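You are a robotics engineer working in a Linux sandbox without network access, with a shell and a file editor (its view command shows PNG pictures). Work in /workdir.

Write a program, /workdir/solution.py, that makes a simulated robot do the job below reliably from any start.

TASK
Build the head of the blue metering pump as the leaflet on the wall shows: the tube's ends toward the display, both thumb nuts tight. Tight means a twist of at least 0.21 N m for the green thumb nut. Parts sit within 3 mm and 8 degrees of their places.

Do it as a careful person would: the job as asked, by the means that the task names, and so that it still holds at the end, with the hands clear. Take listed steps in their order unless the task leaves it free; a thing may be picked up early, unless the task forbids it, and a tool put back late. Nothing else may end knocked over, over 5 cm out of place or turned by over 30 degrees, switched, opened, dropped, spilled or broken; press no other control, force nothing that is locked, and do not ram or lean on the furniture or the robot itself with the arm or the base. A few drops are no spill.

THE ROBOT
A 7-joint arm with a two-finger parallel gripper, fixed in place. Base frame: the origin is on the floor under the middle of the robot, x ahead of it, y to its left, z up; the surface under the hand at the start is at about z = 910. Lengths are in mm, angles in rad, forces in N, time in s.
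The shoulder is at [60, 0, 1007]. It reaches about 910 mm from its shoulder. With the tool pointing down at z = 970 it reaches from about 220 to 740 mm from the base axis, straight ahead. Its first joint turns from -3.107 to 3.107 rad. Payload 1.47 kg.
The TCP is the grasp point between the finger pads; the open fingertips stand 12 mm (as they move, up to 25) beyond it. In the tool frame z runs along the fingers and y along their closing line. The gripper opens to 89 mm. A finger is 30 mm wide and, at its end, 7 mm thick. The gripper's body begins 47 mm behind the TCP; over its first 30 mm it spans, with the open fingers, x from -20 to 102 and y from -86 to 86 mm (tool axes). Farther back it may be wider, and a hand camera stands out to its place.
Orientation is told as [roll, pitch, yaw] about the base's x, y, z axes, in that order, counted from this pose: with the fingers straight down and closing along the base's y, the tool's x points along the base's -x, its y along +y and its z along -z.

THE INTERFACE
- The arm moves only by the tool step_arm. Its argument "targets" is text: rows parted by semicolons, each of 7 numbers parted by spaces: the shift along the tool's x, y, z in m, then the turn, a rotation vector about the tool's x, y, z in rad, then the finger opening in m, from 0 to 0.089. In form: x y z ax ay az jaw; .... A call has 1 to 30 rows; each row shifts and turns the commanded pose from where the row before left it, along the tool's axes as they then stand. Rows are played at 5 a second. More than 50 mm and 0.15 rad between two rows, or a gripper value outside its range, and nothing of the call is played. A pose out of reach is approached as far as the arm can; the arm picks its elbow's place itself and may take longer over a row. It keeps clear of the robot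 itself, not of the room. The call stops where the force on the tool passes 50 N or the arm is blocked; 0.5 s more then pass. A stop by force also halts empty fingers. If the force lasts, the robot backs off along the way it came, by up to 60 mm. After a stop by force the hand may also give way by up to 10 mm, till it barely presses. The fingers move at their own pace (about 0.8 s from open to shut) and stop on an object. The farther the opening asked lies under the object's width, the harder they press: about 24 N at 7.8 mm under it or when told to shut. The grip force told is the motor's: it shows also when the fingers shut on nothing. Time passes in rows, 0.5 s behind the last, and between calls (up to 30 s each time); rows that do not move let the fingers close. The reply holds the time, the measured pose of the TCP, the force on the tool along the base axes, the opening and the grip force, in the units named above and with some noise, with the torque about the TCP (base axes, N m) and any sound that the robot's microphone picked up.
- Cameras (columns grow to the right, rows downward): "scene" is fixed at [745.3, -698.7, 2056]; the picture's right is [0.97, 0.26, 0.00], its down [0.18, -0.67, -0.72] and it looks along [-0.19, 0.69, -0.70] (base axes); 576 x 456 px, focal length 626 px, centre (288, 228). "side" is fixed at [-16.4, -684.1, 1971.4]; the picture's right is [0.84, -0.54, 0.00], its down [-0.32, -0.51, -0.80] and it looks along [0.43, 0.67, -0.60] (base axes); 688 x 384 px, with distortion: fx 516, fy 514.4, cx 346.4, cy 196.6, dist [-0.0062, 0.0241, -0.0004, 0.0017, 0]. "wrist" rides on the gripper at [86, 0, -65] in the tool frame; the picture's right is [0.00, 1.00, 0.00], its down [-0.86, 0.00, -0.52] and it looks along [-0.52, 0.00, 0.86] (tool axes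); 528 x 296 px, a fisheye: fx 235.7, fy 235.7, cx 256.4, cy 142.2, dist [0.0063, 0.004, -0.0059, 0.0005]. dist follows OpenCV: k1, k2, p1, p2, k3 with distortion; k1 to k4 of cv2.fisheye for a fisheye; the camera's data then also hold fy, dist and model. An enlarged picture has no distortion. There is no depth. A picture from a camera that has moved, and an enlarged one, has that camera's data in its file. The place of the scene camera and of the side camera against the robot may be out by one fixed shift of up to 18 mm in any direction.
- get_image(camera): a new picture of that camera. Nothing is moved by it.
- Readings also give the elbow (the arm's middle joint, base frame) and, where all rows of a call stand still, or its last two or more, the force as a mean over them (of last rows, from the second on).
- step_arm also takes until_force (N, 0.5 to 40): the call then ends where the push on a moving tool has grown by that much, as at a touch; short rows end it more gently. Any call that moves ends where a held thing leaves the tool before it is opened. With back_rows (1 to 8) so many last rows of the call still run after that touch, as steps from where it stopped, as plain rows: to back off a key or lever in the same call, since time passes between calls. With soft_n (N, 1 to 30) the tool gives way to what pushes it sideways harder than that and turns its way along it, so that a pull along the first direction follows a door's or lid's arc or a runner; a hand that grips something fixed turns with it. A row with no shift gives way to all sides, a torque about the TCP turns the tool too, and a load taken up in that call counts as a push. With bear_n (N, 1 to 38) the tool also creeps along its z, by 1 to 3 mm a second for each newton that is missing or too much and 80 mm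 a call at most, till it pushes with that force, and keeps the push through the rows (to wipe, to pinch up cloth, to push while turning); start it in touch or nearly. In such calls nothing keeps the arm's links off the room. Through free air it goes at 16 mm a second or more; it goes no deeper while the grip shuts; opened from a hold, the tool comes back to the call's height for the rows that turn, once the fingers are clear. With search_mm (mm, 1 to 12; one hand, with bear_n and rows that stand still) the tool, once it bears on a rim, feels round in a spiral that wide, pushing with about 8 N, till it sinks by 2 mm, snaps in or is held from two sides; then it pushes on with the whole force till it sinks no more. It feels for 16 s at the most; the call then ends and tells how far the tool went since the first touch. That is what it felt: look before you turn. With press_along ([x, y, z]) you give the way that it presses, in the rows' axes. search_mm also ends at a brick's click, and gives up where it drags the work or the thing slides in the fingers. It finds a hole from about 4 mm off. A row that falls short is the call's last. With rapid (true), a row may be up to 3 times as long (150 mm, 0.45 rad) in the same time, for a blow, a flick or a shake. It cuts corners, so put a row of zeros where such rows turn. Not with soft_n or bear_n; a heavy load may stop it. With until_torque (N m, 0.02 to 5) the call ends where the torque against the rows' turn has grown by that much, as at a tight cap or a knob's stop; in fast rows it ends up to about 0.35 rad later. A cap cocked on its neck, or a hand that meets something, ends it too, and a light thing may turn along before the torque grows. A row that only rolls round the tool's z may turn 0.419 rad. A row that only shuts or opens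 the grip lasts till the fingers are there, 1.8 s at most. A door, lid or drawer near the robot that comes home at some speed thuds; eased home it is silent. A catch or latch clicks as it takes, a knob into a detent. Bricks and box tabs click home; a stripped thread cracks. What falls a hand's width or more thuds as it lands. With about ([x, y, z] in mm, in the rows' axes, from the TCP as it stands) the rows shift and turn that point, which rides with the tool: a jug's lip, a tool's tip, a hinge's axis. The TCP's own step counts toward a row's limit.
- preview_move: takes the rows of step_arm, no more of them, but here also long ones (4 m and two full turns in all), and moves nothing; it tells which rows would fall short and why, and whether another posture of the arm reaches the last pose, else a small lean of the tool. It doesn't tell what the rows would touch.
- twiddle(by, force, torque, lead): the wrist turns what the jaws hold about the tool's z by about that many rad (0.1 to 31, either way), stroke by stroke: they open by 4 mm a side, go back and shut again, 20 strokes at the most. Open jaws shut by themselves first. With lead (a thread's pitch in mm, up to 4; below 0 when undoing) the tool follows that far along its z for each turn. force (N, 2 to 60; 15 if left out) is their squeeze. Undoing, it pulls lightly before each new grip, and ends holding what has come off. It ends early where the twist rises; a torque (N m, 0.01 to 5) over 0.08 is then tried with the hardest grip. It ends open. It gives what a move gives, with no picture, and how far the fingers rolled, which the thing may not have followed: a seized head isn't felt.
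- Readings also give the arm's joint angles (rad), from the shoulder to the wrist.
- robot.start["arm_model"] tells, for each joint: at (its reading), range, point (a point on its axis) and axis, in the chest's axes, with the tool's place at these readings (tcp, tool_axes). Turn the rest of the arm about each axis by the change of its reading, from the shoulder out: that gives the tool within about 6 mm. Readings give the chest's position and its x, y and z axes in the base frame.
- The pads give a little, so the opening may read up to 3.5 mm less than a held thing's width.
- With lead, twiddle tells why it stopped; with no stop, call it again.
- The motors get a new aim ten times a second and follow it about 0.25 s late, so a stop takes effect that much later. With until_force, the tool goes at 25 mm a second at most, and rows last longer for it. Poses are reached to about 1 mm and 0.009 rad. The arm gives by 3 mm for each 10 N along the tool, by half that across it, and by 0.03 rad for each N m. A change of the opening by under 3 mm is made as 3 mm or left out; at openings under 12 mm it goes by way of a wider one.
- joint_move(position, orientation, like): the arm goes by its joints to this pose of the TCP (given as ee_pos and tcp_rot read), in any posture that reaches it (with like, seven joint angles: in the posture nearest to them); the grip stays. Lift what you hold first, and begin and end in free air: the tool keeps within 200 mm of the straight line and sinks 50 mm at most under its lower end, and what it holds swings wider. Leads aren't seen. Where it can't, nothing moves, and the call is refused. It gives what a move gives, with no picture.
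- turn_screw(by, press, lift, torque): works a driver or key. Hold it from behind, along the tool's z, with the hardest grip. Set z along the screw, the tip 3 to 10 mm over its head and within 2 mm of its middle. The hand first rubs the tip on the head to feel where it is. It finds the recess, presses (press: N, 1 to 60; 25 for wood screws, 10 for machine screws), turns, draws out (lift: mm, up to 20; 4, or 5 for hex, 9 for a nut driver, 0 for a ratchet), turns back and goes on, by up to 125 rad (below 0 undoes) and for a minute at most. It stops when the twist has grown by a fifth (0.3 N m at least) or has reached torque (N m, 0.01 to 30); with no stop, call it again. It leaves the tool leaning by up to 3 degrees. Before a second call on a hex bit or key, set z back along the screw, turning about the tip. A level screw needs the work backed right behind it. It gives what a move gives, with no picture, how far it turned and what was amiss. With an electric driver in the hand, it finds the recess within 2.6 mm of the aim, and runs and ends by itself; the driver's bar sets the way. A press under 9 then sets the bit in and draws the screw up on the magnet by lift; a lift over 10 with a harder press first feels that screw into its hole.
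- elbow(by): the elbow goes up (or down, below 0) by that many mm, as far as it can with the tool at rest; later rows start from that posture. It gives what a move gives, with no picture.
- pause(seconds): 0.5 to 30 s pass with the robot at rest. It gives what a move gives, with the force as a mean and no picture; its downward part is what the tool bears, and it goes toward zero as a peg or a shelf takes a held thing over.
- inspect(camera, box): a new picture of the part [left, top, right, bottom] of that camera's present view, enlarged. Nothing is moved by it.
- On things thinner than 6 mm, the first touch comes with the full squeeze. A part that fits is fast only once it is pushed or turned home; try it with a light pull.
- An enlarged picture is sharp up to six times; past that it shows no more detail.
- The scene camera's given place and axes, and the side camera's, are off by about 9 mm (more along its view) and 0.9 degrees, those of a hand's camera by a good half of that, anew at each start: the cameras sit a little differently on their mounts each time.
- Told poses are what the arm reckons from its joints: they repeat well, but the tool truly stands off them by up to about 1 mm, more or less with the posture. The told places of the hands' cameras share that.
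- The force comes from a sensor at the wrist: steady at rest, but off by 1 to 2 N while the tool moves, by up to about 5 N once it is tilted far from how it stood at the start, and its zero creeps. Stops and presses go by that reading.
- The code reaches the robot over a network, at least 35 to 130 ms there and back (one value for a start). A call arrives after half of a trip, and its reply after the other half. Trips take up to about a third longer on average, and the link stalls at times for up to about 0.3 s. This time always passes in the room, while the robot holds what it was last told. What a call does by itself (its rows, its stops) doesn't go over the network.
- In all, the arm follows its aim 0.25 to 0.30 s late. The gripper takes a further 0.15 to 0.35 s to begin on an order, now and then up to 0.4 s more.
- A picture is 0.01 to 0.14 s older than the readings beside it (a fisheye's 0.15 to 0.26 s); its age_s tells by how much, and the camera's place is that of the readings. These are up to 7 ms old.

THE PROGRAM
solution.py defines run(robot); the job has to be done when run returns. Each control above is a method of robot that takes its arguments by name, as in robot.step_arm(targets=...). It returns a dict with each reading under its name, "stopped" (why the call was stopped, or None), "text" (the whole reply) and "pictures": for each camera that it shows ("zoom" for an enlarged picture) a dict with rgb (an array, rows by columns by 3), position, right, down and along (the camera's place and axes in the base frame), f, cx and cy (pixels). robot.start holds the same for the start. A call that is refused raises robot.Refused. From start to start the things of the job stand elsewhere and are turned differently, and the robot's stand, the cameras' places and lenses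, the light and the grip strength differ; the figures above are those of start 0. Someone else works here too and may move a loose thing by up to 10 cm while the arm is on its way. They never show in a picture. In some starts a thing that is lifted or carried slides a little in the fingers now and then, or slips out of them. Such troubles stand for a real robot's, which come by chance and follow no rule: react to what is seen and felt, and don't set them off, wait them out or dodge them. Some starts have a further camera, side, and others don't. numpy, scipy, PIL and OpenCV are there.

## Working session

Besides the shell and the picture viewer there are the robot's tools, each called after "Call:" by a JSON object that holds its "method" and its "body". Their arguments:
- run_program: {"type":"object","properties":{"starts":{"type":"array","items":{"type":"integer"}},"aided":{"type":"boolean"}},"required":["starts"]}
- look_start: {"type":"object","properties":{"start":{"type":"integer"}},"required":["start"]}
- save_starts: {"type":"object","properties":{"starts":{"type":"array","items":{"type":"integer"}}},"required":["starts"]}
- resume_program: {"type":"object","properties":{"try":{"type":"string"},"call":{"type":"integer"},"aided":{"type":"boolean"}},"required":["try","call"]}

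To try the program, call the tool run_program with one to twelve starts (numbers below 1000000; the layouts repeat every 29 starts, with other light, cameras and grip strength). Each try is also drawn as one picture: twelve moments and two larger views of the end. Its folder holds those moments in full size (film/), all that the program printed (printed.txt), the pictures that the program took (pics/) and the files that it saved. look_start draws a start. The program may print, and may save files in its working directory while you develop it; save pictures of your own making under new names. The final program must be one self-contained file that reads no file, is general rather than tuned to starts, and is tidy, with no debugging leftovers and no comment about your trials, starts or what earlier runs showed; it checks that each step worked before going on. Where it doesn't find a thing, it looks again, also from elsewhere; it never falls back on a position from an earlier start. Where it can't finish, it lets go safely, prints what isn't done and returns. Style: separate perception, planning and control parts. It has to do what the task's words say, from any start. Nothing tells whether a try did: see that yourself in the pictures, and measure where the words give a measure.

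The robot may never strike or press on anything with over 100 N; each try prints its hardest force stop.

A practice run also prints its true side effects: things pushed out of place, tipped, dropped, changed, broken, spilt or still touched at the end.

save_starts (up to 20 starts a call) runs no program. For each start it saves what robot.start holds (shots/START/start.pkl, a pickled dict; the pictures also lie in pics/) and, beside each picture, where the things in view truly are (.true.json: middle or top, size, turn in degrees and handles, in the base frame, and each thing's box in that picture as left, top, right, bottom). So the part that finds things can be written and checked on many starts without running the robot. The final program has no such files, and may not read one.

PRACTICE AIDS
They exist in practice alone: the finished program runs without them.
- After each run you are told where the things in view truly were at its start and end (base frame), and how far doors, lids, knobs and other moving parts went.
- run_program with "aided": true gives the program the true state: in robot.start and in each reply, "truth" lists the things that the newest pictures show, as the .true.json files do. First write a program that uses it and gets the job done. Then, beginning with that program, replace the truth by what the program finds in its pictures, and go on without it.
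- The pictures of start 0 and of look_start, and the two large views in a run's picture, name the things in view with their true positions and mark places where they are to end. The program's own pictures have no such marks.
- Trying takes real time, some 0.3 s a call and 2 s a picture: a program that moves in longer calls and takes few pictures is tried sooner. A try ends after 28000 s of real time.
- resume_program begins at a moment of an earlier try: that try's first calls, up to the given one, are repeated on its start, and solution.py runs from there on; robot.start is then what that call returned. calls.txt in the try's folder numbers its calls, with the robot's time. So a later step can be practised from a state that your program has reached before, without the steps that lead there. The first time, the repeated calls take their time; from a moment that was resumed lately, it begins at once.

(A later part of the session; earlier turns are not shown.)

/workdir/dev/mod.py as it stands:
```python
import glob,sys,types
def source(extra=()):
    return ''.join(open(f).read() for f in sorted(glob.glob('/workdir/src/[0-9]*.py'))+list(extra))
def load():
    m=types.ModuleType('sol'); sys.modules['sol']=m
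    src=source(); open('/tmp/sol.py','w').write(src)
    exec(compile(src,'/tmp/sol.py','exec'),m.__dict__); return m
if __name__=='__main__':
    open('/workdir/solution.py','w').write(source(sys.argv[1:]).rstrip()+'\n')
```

Call:
{"method": "run_program", "body": {"starts": [19,20,21,22,23,24,25,26,27,28]}}

```text
start 19: the program ran to its end; ended at 707 s after 232 calls; force stops 0; side effects: none; picture: runs/049_start19/film.png
truly, at the start (base frame, mm): yellow pump rotor middle [334.0, 81.0, 924.0], turned -114.0 degrees; pump roller middle [540.0, 183.0, 919.0], turned 163.0 degrees; pump roller middle [414.0, -80.0, 919.0], turned 147.0 degrees; pump roller middle [419.0, -37.0, 919.0], turned -154.0 degrees; pump roller middle [334.0, -139.0, 919.0], turned -66.0 degrees; red tube cassette middle [357.0, 238.0, 925.0], turned 162.0 degrees; clear pump cover middle [603.0, 282.0, 931.0], turned -107.0 degrees; green thumb nut middle [544.0, -73.0, 918.0], turned 110.0 degrees; green thumb nut middle [654.0, 14.0, 918.0], turned 29.0 degrees; dirty beaker middle [580.0, -240.0, 946.0], turned -30.0 degrees; metering pump middle [515.0, 70.0, 971.0], turned -90.0 degrees
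truly, at the end (base frame, mm): yellow pump rotor middle [514.0, 70.0, 992.0], turned -89.0 degrees; pump roller middle [536.0, 71.0, 997.0], turned 158.0 degrees; pump roller middle [492.0, 70.0, 997.0], turned 147.0 degrees; pump roller middle [514.0, 92.0, 997.0], turned -148.0 degrees; pump roller middle [515.0, 48.0, 997.0], turned -68.0 degrees; red tube cassette middle [516.0, 71.0, 993.0], turned -89.0 degrees; clear pump cover middle [515.0, 71.0, 1011.0], turned -89.0 degrees; green thumb nut middle [515.0, 18.0, 1022.0], turned 85.0 degrees; green thumb nut middle [514.0, 124.0, 1022.0], turned 6.0 degrees; metering pump middle [515.0, 71.0, 971.0], turned -89.0 degrees; medium measuring cylinder middle [750.0, 30.0, 1010.0], turned -90.0 degrees; cover rest middle [603.0, 282.0, 919.0], turned -107.0 degrees; kitchen scale tare button middle [714.0, 215.0, 929.0], slid to -0.0 (shut 0.0, open 2.0); leaflet middle [945.0, 185.0, 1285.0], turned -90.0 degrees; kitchen scale middle [800.0, 270.0, 919.0], turned -90.0 degrees; reagent bottle cap middle [900.0, 10.0, 1040.0], turned -98.0 degrees
truly, parts that move: kitchen scale tare button slides from 0 (shut) to 2 (open) mm: -0 at the start, -0 to -0 on the way, -0 at the end
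The pump head is built.

start 20: the program ran to its end; ended at 670 s after 226 calls; force stops 0; side effects: none; picture: runs/049_start20/film.png
truly, at the start (base frame, mm): yellow pump rotor middle [302.0, 261.0, 924.0], turned 74.0 degrees; pump roller middle [485.0, 35.0, 919.0], turned -72.0 degrees; pump roller middle [404.0, 257.0, 919.0], turned -172.0 degrees; pump roller middle [431.0, 67.0, 919.0], turned -171.0 degrees; pump roller middle [359.0, 139.0, 919.0], turned -20.0 degrees; red tube cassette middle [372.0, 429.0, 925.0], turned -134.0 degrees; clear pump cover middle [624.0, 427.0, 931.0], turned -78.0 degrees; green thumb nut middle [499.0, 95.0, 918.0], turned -129.0 degrees; green thumb nut middle [506.0, 356.0, 918.0], turned 156.0 degrees; metering pump middle [515.0, 220.0, 971.0], turned -90.0 degrees; dirty beaker middle [580.0, -90.0, 946.0], turned -30.0 degrees
truly, at the end (base frame, mm): yellow pump rotor middle [515.0, 220.0, 992.0], turned 91.0 degrees; pump roller middle [516.0, 198.0, 997.0], turned -77.0 degrees; pump roller middle [537.0, 220.0, 997.0], turned 132.0 degrees; pump roller middle [515.0, 242.0, 997.0], turned -108.0 degrees; pump roller middle [493.0, 220.0, 997.0], turned -15.0 degrees; red tube cassette middle [516.0, 220.0, 993.0], turned -90.0 degrees; clear pump cover middle [514.0, 221.0, 1011.0], turned -90.0 degrees; green thumb nut middle [515.0, 167.0, 1022.0], turned -141.0 degrees; green thumb nut middle [515.0, 273.0, 1022.0], turned 150.0 degrees; metering pump middle [515.0, 220.0, 971.0], turned -90.0 degrees; medium measuring cylinder middle [750.0, 180.0, 1010.0], turned -90.0 degrees; cover rest middle [624.0, 427.0, 919.0], turned -78.0 degrees; kitchen scale tare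 button middle [714.0, 365.0, 929.0], slid to -0.0 (shut 0.0, open 2.0); leaflet middle [945.0, 335.0, 1285.0], turned -90.0 degrees; kitchen scale middle [800.0, 420.0, 919.0], turned -90.0 degrees; reagent bottle cap middle [900.0, 160.0, 1040.0], turned -98.0 degrees
truly, parts that move: kitchen scale tare button slides from 0 (shut) to 2 (open) mm: -0 at the start, -0 to -0 on the way, -0 at the end
The pump head is built.

start 21: the program ran to its end; ended at 679 s after 228 calls; force stops 0; side effects: none; picture: runs/049_start21/film.png
truly, at the start (base frame, mm): yellow pump rotor middle [442.0, -42.0, 924.0], turned 171.0 degrees; pump roller middle [286.0, 163.0, 919.0], turned 174.0 degrees; pump roller middle [352.0, -112.0, 919.0], turned 134.0 degrees; pump roller middle [402.0, 52.0, 919.0], turned -91.0 degrees; pump roller middle [340.0, 67.0, 919.0], turned -122.0 degrees; red tube cassette middle [351.0, 342.0, 925.0], turned 151.0 degrees; clear pump cover middle [531.0, 342.0, 931.0], turned -86.0 degrees; green thumb nut middle [341.0, 222.0, 918.0], turned 117.0 degrees; green thumb nut middle [596.0, 34.0, 918.0], turned -99.0 degrees; dirty beaker middle [530.0, -140.0, 946.0], turned -30.0 degrees; metering pump middle [465.0, 170.0, 971.0], turned -90.0 degrees
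truly, at the end (base frame, mm): yellow pump rotor middle [466.0, 170.0, 992.0], turned 179.0 degrees; pump roller middle [444.0, 170.0, 997.0], turned 180.0 degrees; pump roller middle [466.0, 147.0, 997.0], turned 137.0 degrees; pump roller middle [487.0, 169.0, 997.0], turned -89.0 degrees; pump roller middle [466.0, 192.0, 997.0], turned -32.0 degrees; red tube cassette middle [466.0, 170.0, 993.0], turned -90.0 degrees; clear pump cover middle [465.0, 170.0, 1011.0], turned -90.0 degrees; green thumb nut middle [465.0, 117.0, 1022.0], turned 99.0 degrees; green thumb nut middle [465.0, 223.0, 1022.0], turned -105.0 degrees; metering pump middle [465.0, 170.0, 971.0], turned -90.0 degrees; cover rest middle [531.0, 342.0, 919.0], turned -86.0 degrees; medium measuring cylinder middle [700.0, 130.0, 1010.0], turned -90.0 degrees; kitchen scale tare button middle [664.0, 315.0, 929.0], slid to -0.0 (shut 0.0, open 2.0); leaflet middle [895.0, 285.0, 1285.0], turned -90.0 degrees; kitchen scale middle [750.0, 370.0, 919.0], turned -90.0 degrees; reagent bottle cap middle [850.0, 110.0, 1040.0], turned -98.0 degrees
truly, parts that move: kitchen scale tare button slides from 0 (shut) to 2 (open) mm: -0 at the start, -0 to -0 on the way, -0 at the end; top wide drawer slides from 0 (shut) to 420 (open) mm: 0 at the start, 0 to 0 on the way, 0 at the end; middle wide drawer slides from 0 (shut) to 420 (open) mm: 0 at the start, 0 to 0 on the way, 0 at the end
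The pump head is built.

start 22: the program ran to its end; ended at 668 s after 223 calls; force stops 0; side effects: none; picture: runs/049_start22/film.png
truly, at the start (base frame, mm): yellow pump rotor middle [266.0, -272.0, 924.0], turned 68.0 degrees; pump roller middle [328.0, -397.0, 919.0], turned 40.0 degrees; pump roller middle [319.0, -483.0, 919.0], turned -27.0 degrees; pump roller middle [459.0, -207.0, 919.0], turned 161.0 degrees; pump roller middle [333.0, -329.0, 919.0], turned -176.0 degrees; red tube cassette middle [526.0, -110.0, 925.0], turned 90.0 degrees; clear pump cover middle [672.0, -263.0, 931.0], turned -166.0 degrees; green thumb nut middle [386.0, -221.0, 918.0], turned -81.0 degrees; green thumb nut middle [472.0, -480.0, 918.0], turned 169.0 degrees; metering pump middle [449.0, -350.0, 971.0], turned -135.0 degrees
truly, at the end (base frame, mm): yellow pump rotor middle [449.0, -350.0, 992.0], turned 45.0 degrees; pump roller middle [464.0, -334.0, 997.0], turned 21.0 degrees; pump roller middle [433.0, -365.0, 997.0], turned -70.0 degrees; pump roller middle [433.0, -334.0, 997.0], turned 151.0 degrees; pump roller middle [464.0, -365.0, 997.0], turned -168.0 degrees; red tube cassette middle [450.0, -350.0, 993.0], turned -135.0 degrees; clear pump cover middle [449.0, -350.0, 1011.0], turned -135.0 degrees; green thumb nut middle [486.0, -312.0, 1022.0], turned -109.0 degrees; green thumb nut middle [412.0, -387.0, 1022.0], turned 162.0 degrees; metering pump middle [449.0, -350.0, 971.0], turned -135.0 degrees; medium measuring cylinder middle [587.0, -544.0, 1010.0], turned -135.0 degrees; cover rest middle [672.0, -263.0, 919.0], turned -166.0 degrees; kitchen scale tare button middle [692.0, -388.0, 929.0],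 slid to -0.0 (shut 0.0, open 2.0); leaflet middle [834.0, -572.0, 1285.0], turned -135.0 degrees; kitchen scale middle [792.0, -410.0, 919.0], turned -135.0 degrees; reagent bottle cap middle [679.0, -665.0, 1040.0], turned -143.0 degrees
truly, parts that move: kitchen scale tare button slides from 0 (shut) to 2 (open) mm: -0 at the start, -0 to -0 on the way, -0 at the end; top wide drawer slides from 0 (shut) to 420 (open) mm: 0 at the start, 0 to 0 on the way, 0 at the end; middle wide drawer slides from 0 (shut) to 420 (open) mm: 0 at the start, 0 to 0 on the way, 0 at the end
The pump head is built.

start 23: the program ran to its end; ended at 836 s after 269 calls; force stops 0; side effects: none; picture: runs/049_start23/film.png
truly, at the start (base frame, mm): yellow pump rotor middle [18.0, 618.0, 924.0], turned 159.0 degrees; pump roller middle [151.0, 542.0, 919.0], turned -45.0 degrees; pump roller middle [453.0, 321.0, 919.0], turned -78.0 degrees; pump roller middle [108.0, 519.0, 919.0], turned 93.0 degrees; pump roller middle [233.0, 320.0, 919.0], turned -57.0 degrees; red tube cassette middle [144.0, 379.0, 925.0], turned 116.0 degrees; clear pump cover middle [205.0, 730.0, 931.0], turned -18.0 degrees; green thumb nut middle [462.0, 381.0, 918.0], turned -118.0 degrees; green thumb nut middle [328.0, 333.0, 918.0], turned -153.0 degrees; dirty beaker middle [544.0, 347.0, 946.0], turned 15.0 degrees; metering pump middle [279.0, 520.0, 971.0], turned -45.0 degrees
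truly, at the end (base frame, mm): yellow pump rotor middle [279.0, 519.0, 992.0], turned 135.0 degrees; pump roller middle [294.0, 535.0, 997.0], turned -59.0 degrees; pump roller middle [294.0, 504.0, 997.0], turned -117.0 degrees; pump roller middle [263.0, 535.0, 997.0], turned 79.0 degrees; pump roller middle [263.0, 504.0, 997.0], turned -70.0 degrees; red tube cassette middle [279.0, 520.0, 993.0], turned -45.0 degrees; clear pump cover middle [279.0, 520.0, 1011.0], turned -45.0 degrees; green thumb nut middle [241.0, 557.0, 1022.0], turned -152.0 degrees; green thumb nut middle [316.0, 482.0, 1022.0], turned -149.0 degrees; metering pump middle [279.0, 520.0, 971.0], turned -45.0 degrees; medium measuring cylinder middle [474.0, 658.0, 1010.0], turned -45.0 degrees; cover rest middle [205.0, 731.0, 919.0], turned -18.0 degrees; kitchen scale tare button middle [317.0, 763.0, 929.0], slid to -0.0 (shut 0.0, open 2.0); dirty beaker middle [544.0, 347.0, 946.0], turned 15.0 degrees
truly, parts that move: kitchen scale tare button slides from 0 (shut) to 2 (open) mm: -0 at the start, -0 to -0 on the way, -0 at the end; top wide drawer slides from 0 (shut) to 420 (open) mm: 0 at the start, 0 to 0 on the way, 0 at the end; middle wide drawer slides from 0 (shut) to 420 (open) mm: 0 at the start, 0 to 0 on the way, 0 at the end
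roller: it is no longer where it lay
The pump head is built.

start 24: the program ran to its end; ended at 677 s after 346 calls; force stops 0; side effects: none; picture: runs/049_start24/film.png
truly, at the start (base frame, mm): yellow pump rotor middle [64.0, 567.0, 924.0], turned -127.0 degrees; pump roller middle [307.0, 516.0, 919.0], turned 91.0 degrees; pump roller middle [266.0, 473.0, 919.0], turned -9.0 degrees; pump roller middle [194.0, 468.0, 919.0], turned -82.0 degrees; pump roller middle [90.0, 624.0, 919.0], turned 155.0 degrees; red tube cassette middle [-15.0, 673.0, 925.0], turned -99.0 degrees; clear pump cover middle [145.0, 788.0, 931.0], turned -55.0 degrees; green thumb nut middle [452.0, 520.0, 918.0], turned 100.0 degrees; green thumb nut middle [127.0, 490.0, 918.0], turned 80.0 degrees; dirty beaker middle [509.0, 453.0, 946.0], turned 15.0 degrees
truly, at the end (base frame, mm): yellow pump rotor middle [244.0, 625.0, 992.0], turned -135.0 degrees; pump roller middle [259.0, 641.0, 997.0], turned 75.0 degrees; pump roller middle [229.0, 610.0, 997.0], turned 10.0 degrees; pump roller middle [260.0, 610.0, 997.0], turned -61.0 degrees; pump roller middle [228.0, 641.0, 997.0], turned -162.0 degrees; red tube cassette middle [244.0, 626.0, 993.0], turned -45.0 degrees; clear pump cover middle [243.0, 626.0, 1011.0], turned -45.0 degrees; green thumb nut middle [206.0, 663.0, 1028.0], turned 147.0 degrees; green thumb nut middle [281.0, 588.0, 1022.0], turned 49.0 degrees; metering pump middle [244.0, 626.0, 971.0], turned -45.0 degrees; cover rest middle [145.0, 788.0, 919.0], turned -55.0 degrees; medium measuring cylinder middle [438.0, 764.0, 1010.0], turned -45.0 degrees; dirty beaker middle [509.0, 453.0, 946.0], turned 15.0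 degrees
truly, parts that move: kitchen scale tare button slides from 0 (shut) to 2 (open) mm: -0 at the start, -0 to -0 on the way, -0 at the end
cassette: the fingers met something beside it
thumb nut: the hand was stopped on its way
thumb nut: the hand was stopped on its way
thumb nut: the hand was stopped on its way
thumb nut: the hand was stopped on its way
thumb nut: the hand was stopped on its way
thumb nut: the hand was stopped on its way
thumb nut: the hand was stopped on its way
thumb nut: the hand was stopped on its way
thumb nut: the hand was stopped on its way
Not done: thumb nut.

start 25: the program ran to its end; ended at 688 s after 228 calls; force stops 0; side effects: none; picture: runs/049_start25/film.png
truly, at the start (base frame, mm): yellow pump rotor middle [406.0, 198.0, 924.0], turned -122.0 degrees; pump roller middle [284.0, 167.0, 919.0], turned -7.0 degrees; pump roller middle [278.0, 72.0, 919.0], turned 109.0 degrees; pump roller middle [292.0, 32.0, 919.0], turned 32.0 degrees; pump roller middle [386.0, -75.0, 919.0], turned -104.0 degrees; red tube cassette middle [298.0, 310.0, 925.0], turned -4.0 degrees; clear pump cover middle [571.0, 257.0, 931.0], turned -75.0 degrees; green thumb nut middle [635.0, 151.0, 918.0], turned 161.0 degrees; green thumb nut middle [492.0, -137.0, 918.0], turned 144.0 degrees; dirty beaker middle [530.0, -240.0, 946.0], turned -30.0 degrees; metering pump middle [465.0, 70.0, 971.0], turned -90.0 degrees
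truly, at the end (base frame, mm): yellow pump rotor middle [465.0, 70.0, 992.0], turned -89.0 degrees; pump roller middle [466.0, 48.0, 997.0], turned -10.0 degrees; pump roller middle [443.0, 70.0, 997.0], turned 112.0 degrees; pump roller middle [465.0, 92.0, 997.0], turned -1.0 degrees; pump roller middle [487.0, 70.0, 997.0], turned -103.0 degrees; red tube cassette middle [466.0, 70.0, 993.0], turned -90.0 degrees; clear pump cover middle [465.0, 70.0, 1011.0], turned -90.0 degrees; green thumb nut middle [465.0, 17.0, 1022.0], turned 140.0 degrees; green thumb nut middle [465.0, 123.0, 1022.0], turned 127.0 degrees; metering pump middle [465.0, 70.0, 971.0], turned -90.0 degrees; medium measuring cylinder middle [700.0, 30.0, 1010.0], turned -90.0 degrees; cover rest middle [571.0, 257.0, 919.0], turned -75.0 degrees; kitchen scale tare button middle [664.0, 215.0, 929.0], slid to -0.0 (shut 0.0, open 2.0); leaflet middle [895.0, 185.0, 1285.0], turned -90.0 degrees; kitchen scale middle [750.0, 270.0, 919.0], turned -90.0 degrees; reagent bottle cap middle [850.0, 10.0, 1040.0], turned -98.0 degrees
truly, parts that move: kitchen scale tare button slides from 0 (shut) to 2 (open) mm: -0 at the start, -0 to -0 on the way, -0 at the end; top wide drawer slides from 0 (shut) to 420 (open) mm: 0 at the start, 0 to 0 on the way, 0 at the end
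The pump head is built.

start 26: the program ran to its end; ended at 750 s after 225 calls; force stops 0; side effects: none; picture: runs/049_start26/film.png
truly, at the start (base frame, mm): yellow pump rotor middle [177.0, 440.0, 924.0], turned 69.0 degrees; pump roller middle [528.0, 294.0, 919.0], turned 59.0 degrees; pump roller middle [456.0, 368.0, 919.0], turned 105.0 degrees; pump roller middle [255.0, 558.0, 919.0], turned -6.0 degrees; pump roller middle [260.0, 378.0, 919.0], turned -46.0 degrees; red tube cassette middle [368.0, 204.0, 925.0], turned -16.0 degrees; clear pump cover middle [317.0, 640.0, 931.0], turned -51.0 degrees; green thumb nut middle [456.0, 294.0, 918.0], turned 31.0 degrees; green thumb nut middle [569.0, 474.0, 918.0], turned 106.0 degrees; metering pump middle [350.0, 449.0, 971.0], turned -45.0 degrees; cover rest middle [317.0, 640.0, 919.0], turned -51.0 degrees; medium measuring cylinder middle [544.0, 587.0, 1010.0], turned -45.0 degrees; dirty beaker middle [615.0, 276.0, 946.0], turned 15.0 degrees; kitchen scale tare button middle [388.0, 692.0, 929.0], slid to -0.0 (shut 0.0, open 2.0)
truly, at the end (base frame, mm): yellow pump rotor middle [350.0, 449.0, 992.0], turned 45.0 degrees; pump roller middle [366.0, 433.0, 997.0], turned 43.0 degrees; pump roller middle [334.0, 464.0, 997.0], turned 121.0 degrees; pump roller middle [334.0, 433.0, 997.0], turned -25.0 degrees; pump roller middle [365.0, 464.0, 997.0], turned -36.0 degrees; red tube cassette middle [350.0, 449.0, 993.0], turned -45.0 degrees; clear pump cover middle [350.0, 449.0, 1011.0], turned -45.0 degrees; green thumb nut middle [387.0, 411.0, 1022.0], turned 30.0 degrees; green thumb nut middle [312.0, 486.0, 1022.0], turned 110.0 degrees; metering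 pump middle [349.0, 449.0, 971.0], turned -45.0 degrees; cover rest middle [317.0, 640.0, 919.0], turned -51.0 degrees; medium measuring cylinder middle [544.0, 587.0, 1010.0], turned -45.0 degrees; kitchen scale tare button middle [388.0, 692.0, 929.0], slid to -0.0 (shut 0.0, open 2.0); leaflet middle [572.0, 834.0, 1285.0], turned -45.0 degrees; kitchen scale middle [410.0, 792.0, 919.0], turned -45.0 degrees
truly, parts that move: kitchen scale tare button slides from 0 (shut) to 2 (open) mm: -0 at the start, -0 to -0 on the way, -0 at the end; top wide drawer slides from 0 (shut) to 420 (open) mm: 0 at the start, 0 to 0 on the way, 0 at the end; middle wide drawer slides from 0 (shut) to 420 (open) mm: 0 at the start, 0 to 0 on the way, 0 at the end
The pump head is built.

start 27: the program ran to its end; ended at 833 s after 310 calls; force stops 0; side effects: none; picture: runs/049_start27/film.png
truly, at the start (base frame, mm): yellow pump rotor middle [310.0, 358.0, 924.0], turned -124.0 degrees; pump roller middle [356.0, 407.0, 919.0], turned -53.0 degrees; pump roller middle [156.0, 435.0, 919.0], turned 11.0 degrees; pump roller middle [190.0, 374.0, 919.0], turned -138.0 degrees; pump roller middle [182.0, 306.0, 919.0], turned 85.0 degrees; red tube cassette middle [43.0, 612.0, 925.0], turned -122.0 degrees; clear pump cover middle [233.0, 723.0, 931.0], turned -28.0 degrees; green thumb nut middle [481.0, 521.0, 918.0], turned -124.0 degrees; green thumb nut middle [249.0, 300.0, 918.0], turned 94.0 degrees; metering pump middle [279.0, 520.0, 971.0], turned -45.0 degrees
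truly, at the end (base frame, mm): yellow pump rotor middle [279.0, 520.0, 992.0], turned -136.0 degrees; pump roller middle [295.0, 535.0, 997.0], turned -43.0 degrees; pump roller middle [264.0, 536.0, 997.0], turned 31.0 degrees; pump roller middle [263.0, 505.0, 997.0], turned -119.0 degrees; pump roller middle [295.0, 504.0, 997.0], turned 98.0 degrees; red tube cassette middle [280.0, 520.0, 993.0], turned -45.0 degrees; clear pump cover middle [280.0, 520.0, 1011.0], turned -45.0 degrees; green thumb nut middle [317.0, 482.0, 1022.0], turned -121.0 degrees; green thumb nut middle [242.0, 557.0, 1022.0], turned 98.0 degrees; metering pump middle [279.0, 520.0, 971.0], turned -45.0 degrees; cover rest middle [232.0, 724.0, 919.0], turned -28.0 degrees; medium measuring cylinder middle [474.0, 658.0, 1010.0], turned -45.0 degrees; kitchen scale tare button middle [317.0, 763.0, 929.0], slid to -0.0 (shut 0.0, open 2.0); dirty beaker middle [544.0, 347.0, 946.0], turned 15.0 degrees
truly, parts that move: kitchen scale tare button slides from 0 (shut) to 2 (open) mm: -0 at the start, -0 to -0 on the way, -0 at the end; top wide drawer slides from 0 (shut) to 420 (open) mm: 0 at the start, 0 to 0 on the way, 0 at the end; middle wide drawer slides from 0 (shut) to 420 (open) mm: 0 at the start, 0 to 0 on the way, 0 at the end
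rotor: it is no longer where it lay
cover: it slipped out of the fingers
The pump head is built.

start 28: the program ran to its end; ended at 744 s after 447 calls; force stops 0; side effects: none; picture: runs/049_start28/film.png
truly, at the start (base frame, mm): yellow pump rotor middle [138.0, 500.0, 924.0], turned -41.0 degrees; pump roller middle [531.0, 373.0, 919.0], turned -165.0 degrees; pump roller middle [396.0, 409.0, 919.0], turned -129.0 degrees; pump roller middle [436.0, 391.0, 919.0], turned 145.0 degrees; pump roller middle [422.0, 478.0, 919.0], turned -52.0 degrees; red tube cassette middle [173.0, 674.0, 925.0], turned 161.0 degrees; clear pump cover middle [314.0, 781.0, 931.0], turned -45.0 degrees; green thumb nut middle [319.0, 465.0, 918.0], turned -13.0 degrees; green thumb nut middle [335.0, 300.0, 918.0], turned 147.0 degrees
truly, at the end (base frame, mm): yellow pump rotor middle [350.0, 590.0, 992.0], turned -45.0 degrees; pump roller middle [365.0, 575.0, 997.0], turned -179.0 degrees; pump roller middle [335.0, 606.0, 997.0], turned 10.0 degrees; pump roller middle [335.0, 575.0, 997.0], turned 167.0 degrees; pump roller middle [365.0, 606.0, 997.0], turned -30.0 degrees; red tube cassette middle [172.0, 672.0, 925.0], turned 159.0 degrees; clear pump cover middle [314.0, 781.0, 931.0], turned -45.0 degrees; green thumb nut middle [319.0, 465.0, 918.0], turned -13.0 degrees; green thumb nut middle [335.0, 300.0, 918.0], turned 147.0 degrees; metering pump middle [350.0, 591.0, 971.0], turned -45.0 degrees; cover rest middle [314.0, 781.0, 919.0], turned -45.0 degrees
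truly, parts that move: kitchen scale tare button slides from 0 (shut) to 2 (open) mm: -0 at the start, -0 to -0 on the way, -0 at the end; top wide drawer slides from 0 (shut) to 420 (open) mm: 0 at the start, 0 to 0 on the way, 0 at the end; middle wide drawer slides from 0 (shut) to 420 (open) mm: 0 at the start, 0 to 0 on the way, 0 at the end
cassette: the hand was stopped on its way
cassette: there is no free way for the hand
cassette: the hand was stopped on its way
cassette: there is no free way for the hand
cassette: there is no free way for the hand
cassette: the hand was stopped on its way
cassette: there is no free way for the hand
cassette: there is no free way for the hand
cassette: there is no free way for the hand
Not done: cassette, cover, thumb nut, thumb nut.
```

View /workdir/runs/049_start28/film.png

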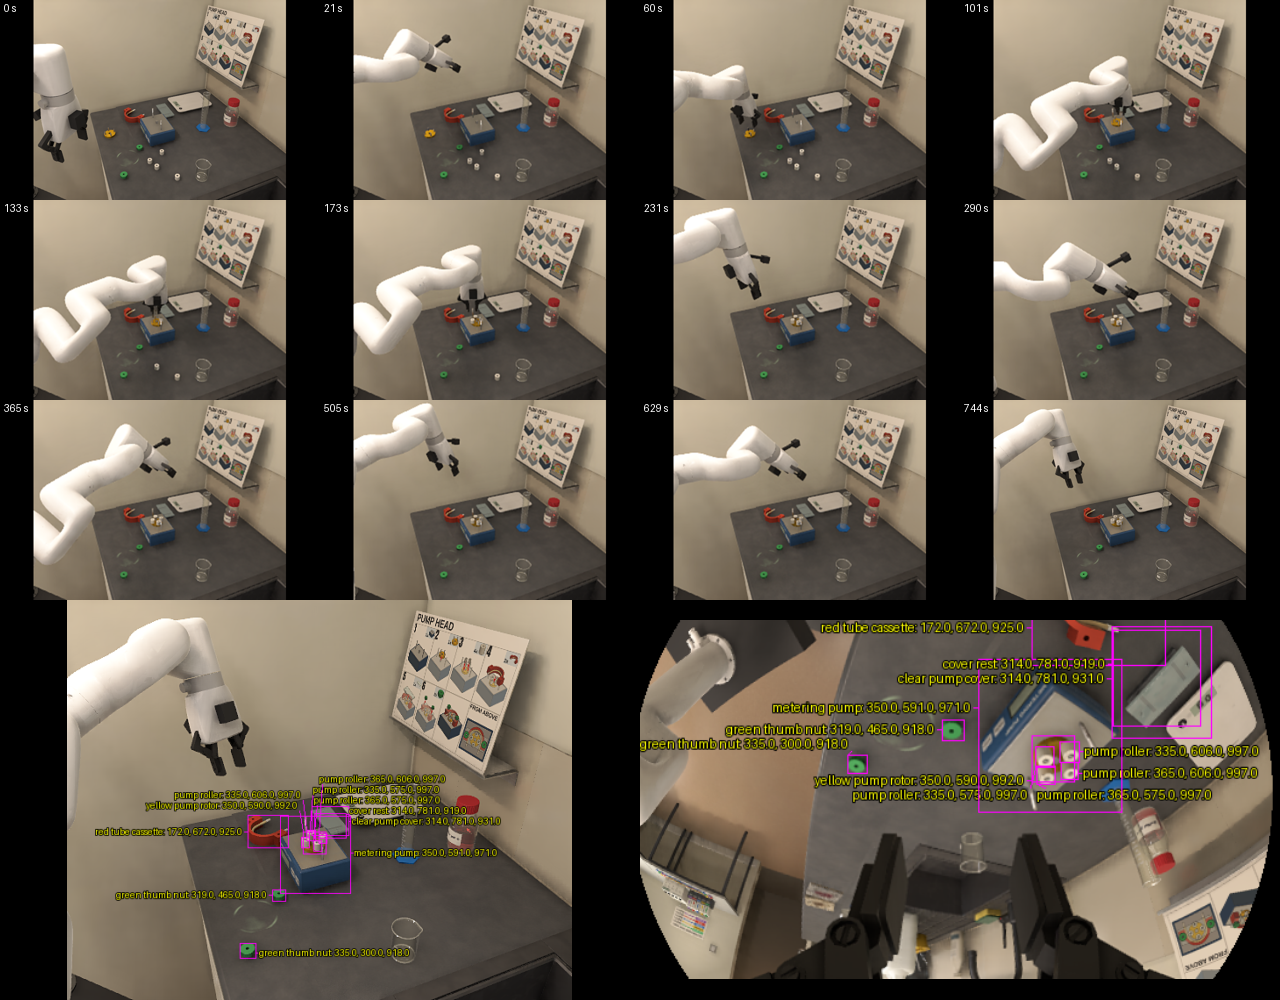

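```bash
cd /workdir; ls runs/049_start24; sed -n '205,250p' runs/049_start24/calls.txt | tr '\n' ';'; echo; sed -n '118,140p' runs/049_start28/calls.txt | tr '\n' ';'; python3 dev/mod.py dev/log.py
```

```text
calls.txt
film
film.png
pics
printed.txt
solution.py
205 321.9 s inspect;206 323.1 s step_arm;207 327.5 s step_arm;208 327.6 s inspect;209 330.6 s step_arm;210 333.3 s step_arm;211 333.4 s inspect;212 335.2 s step_arm;213 341.0 s step_arm;214 341.1 s inspect;215 341.1 s inspect;216 342.6 s step_arm;217 343.7 s step_arm;218 344.9 s step_arm;219 347.9 s step_arm;220 349.0 s step_arm;221 350.4 s step_arm;222 350.4 s inspect;223 351.7 s step_arm;224 353.5 s step_arm;225 356.0 s step_arm;226 419.8 s twiddle;227 420.6 s step_arm;228 426.5 s step_arm;229 491.0 s twiddle;230 492.3 s step_arm;231 498.6 s step_arm;232 513.1 s twiddle;233 514.4 s step_arm;234 515.5 s step_arm;235 515.5 s inspect;236 516.3 s step_arm;237 521.8 s step_arm;238 521.9 s inspect;239 524.8 s step_arm;240 527.5 s step_arm;241 527.6 s inspect;242 529.2 s step_arm;243 537.5 s step_arm;244 537.6 s inspect;245 537.6 s inspect;246 539.1 s step_arm;247 540.2 s step_arm;248 541.4 s step_arm;249 544.4 s step_arm;250 545.5 s step_arm;
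118 192.7 s inspect;119 192.8 s inspect;120 194.2 s step_arm;121 195.5 s step_arm;122 196.7 s step_arm;123 199.5 s step_arm;124 201.1 s step_arm;125 202.7 s step_arm;126 202.8 s inspect;127 204.1 s step_arm;128 219.2 s step_arm;129 222.1 s step_arm;130 226.3 s step_arm;131 226.4 s inspect;132 228.7 s step_arm;133 228.8 s get_image;134 228.9 s inspect;135 230.7 s step_arm;136 230.8 s get_image;137 230.9 s inspect;138 232.7 s step_arm;139 232.8 s get_image;140 232.9 s inspect;
```

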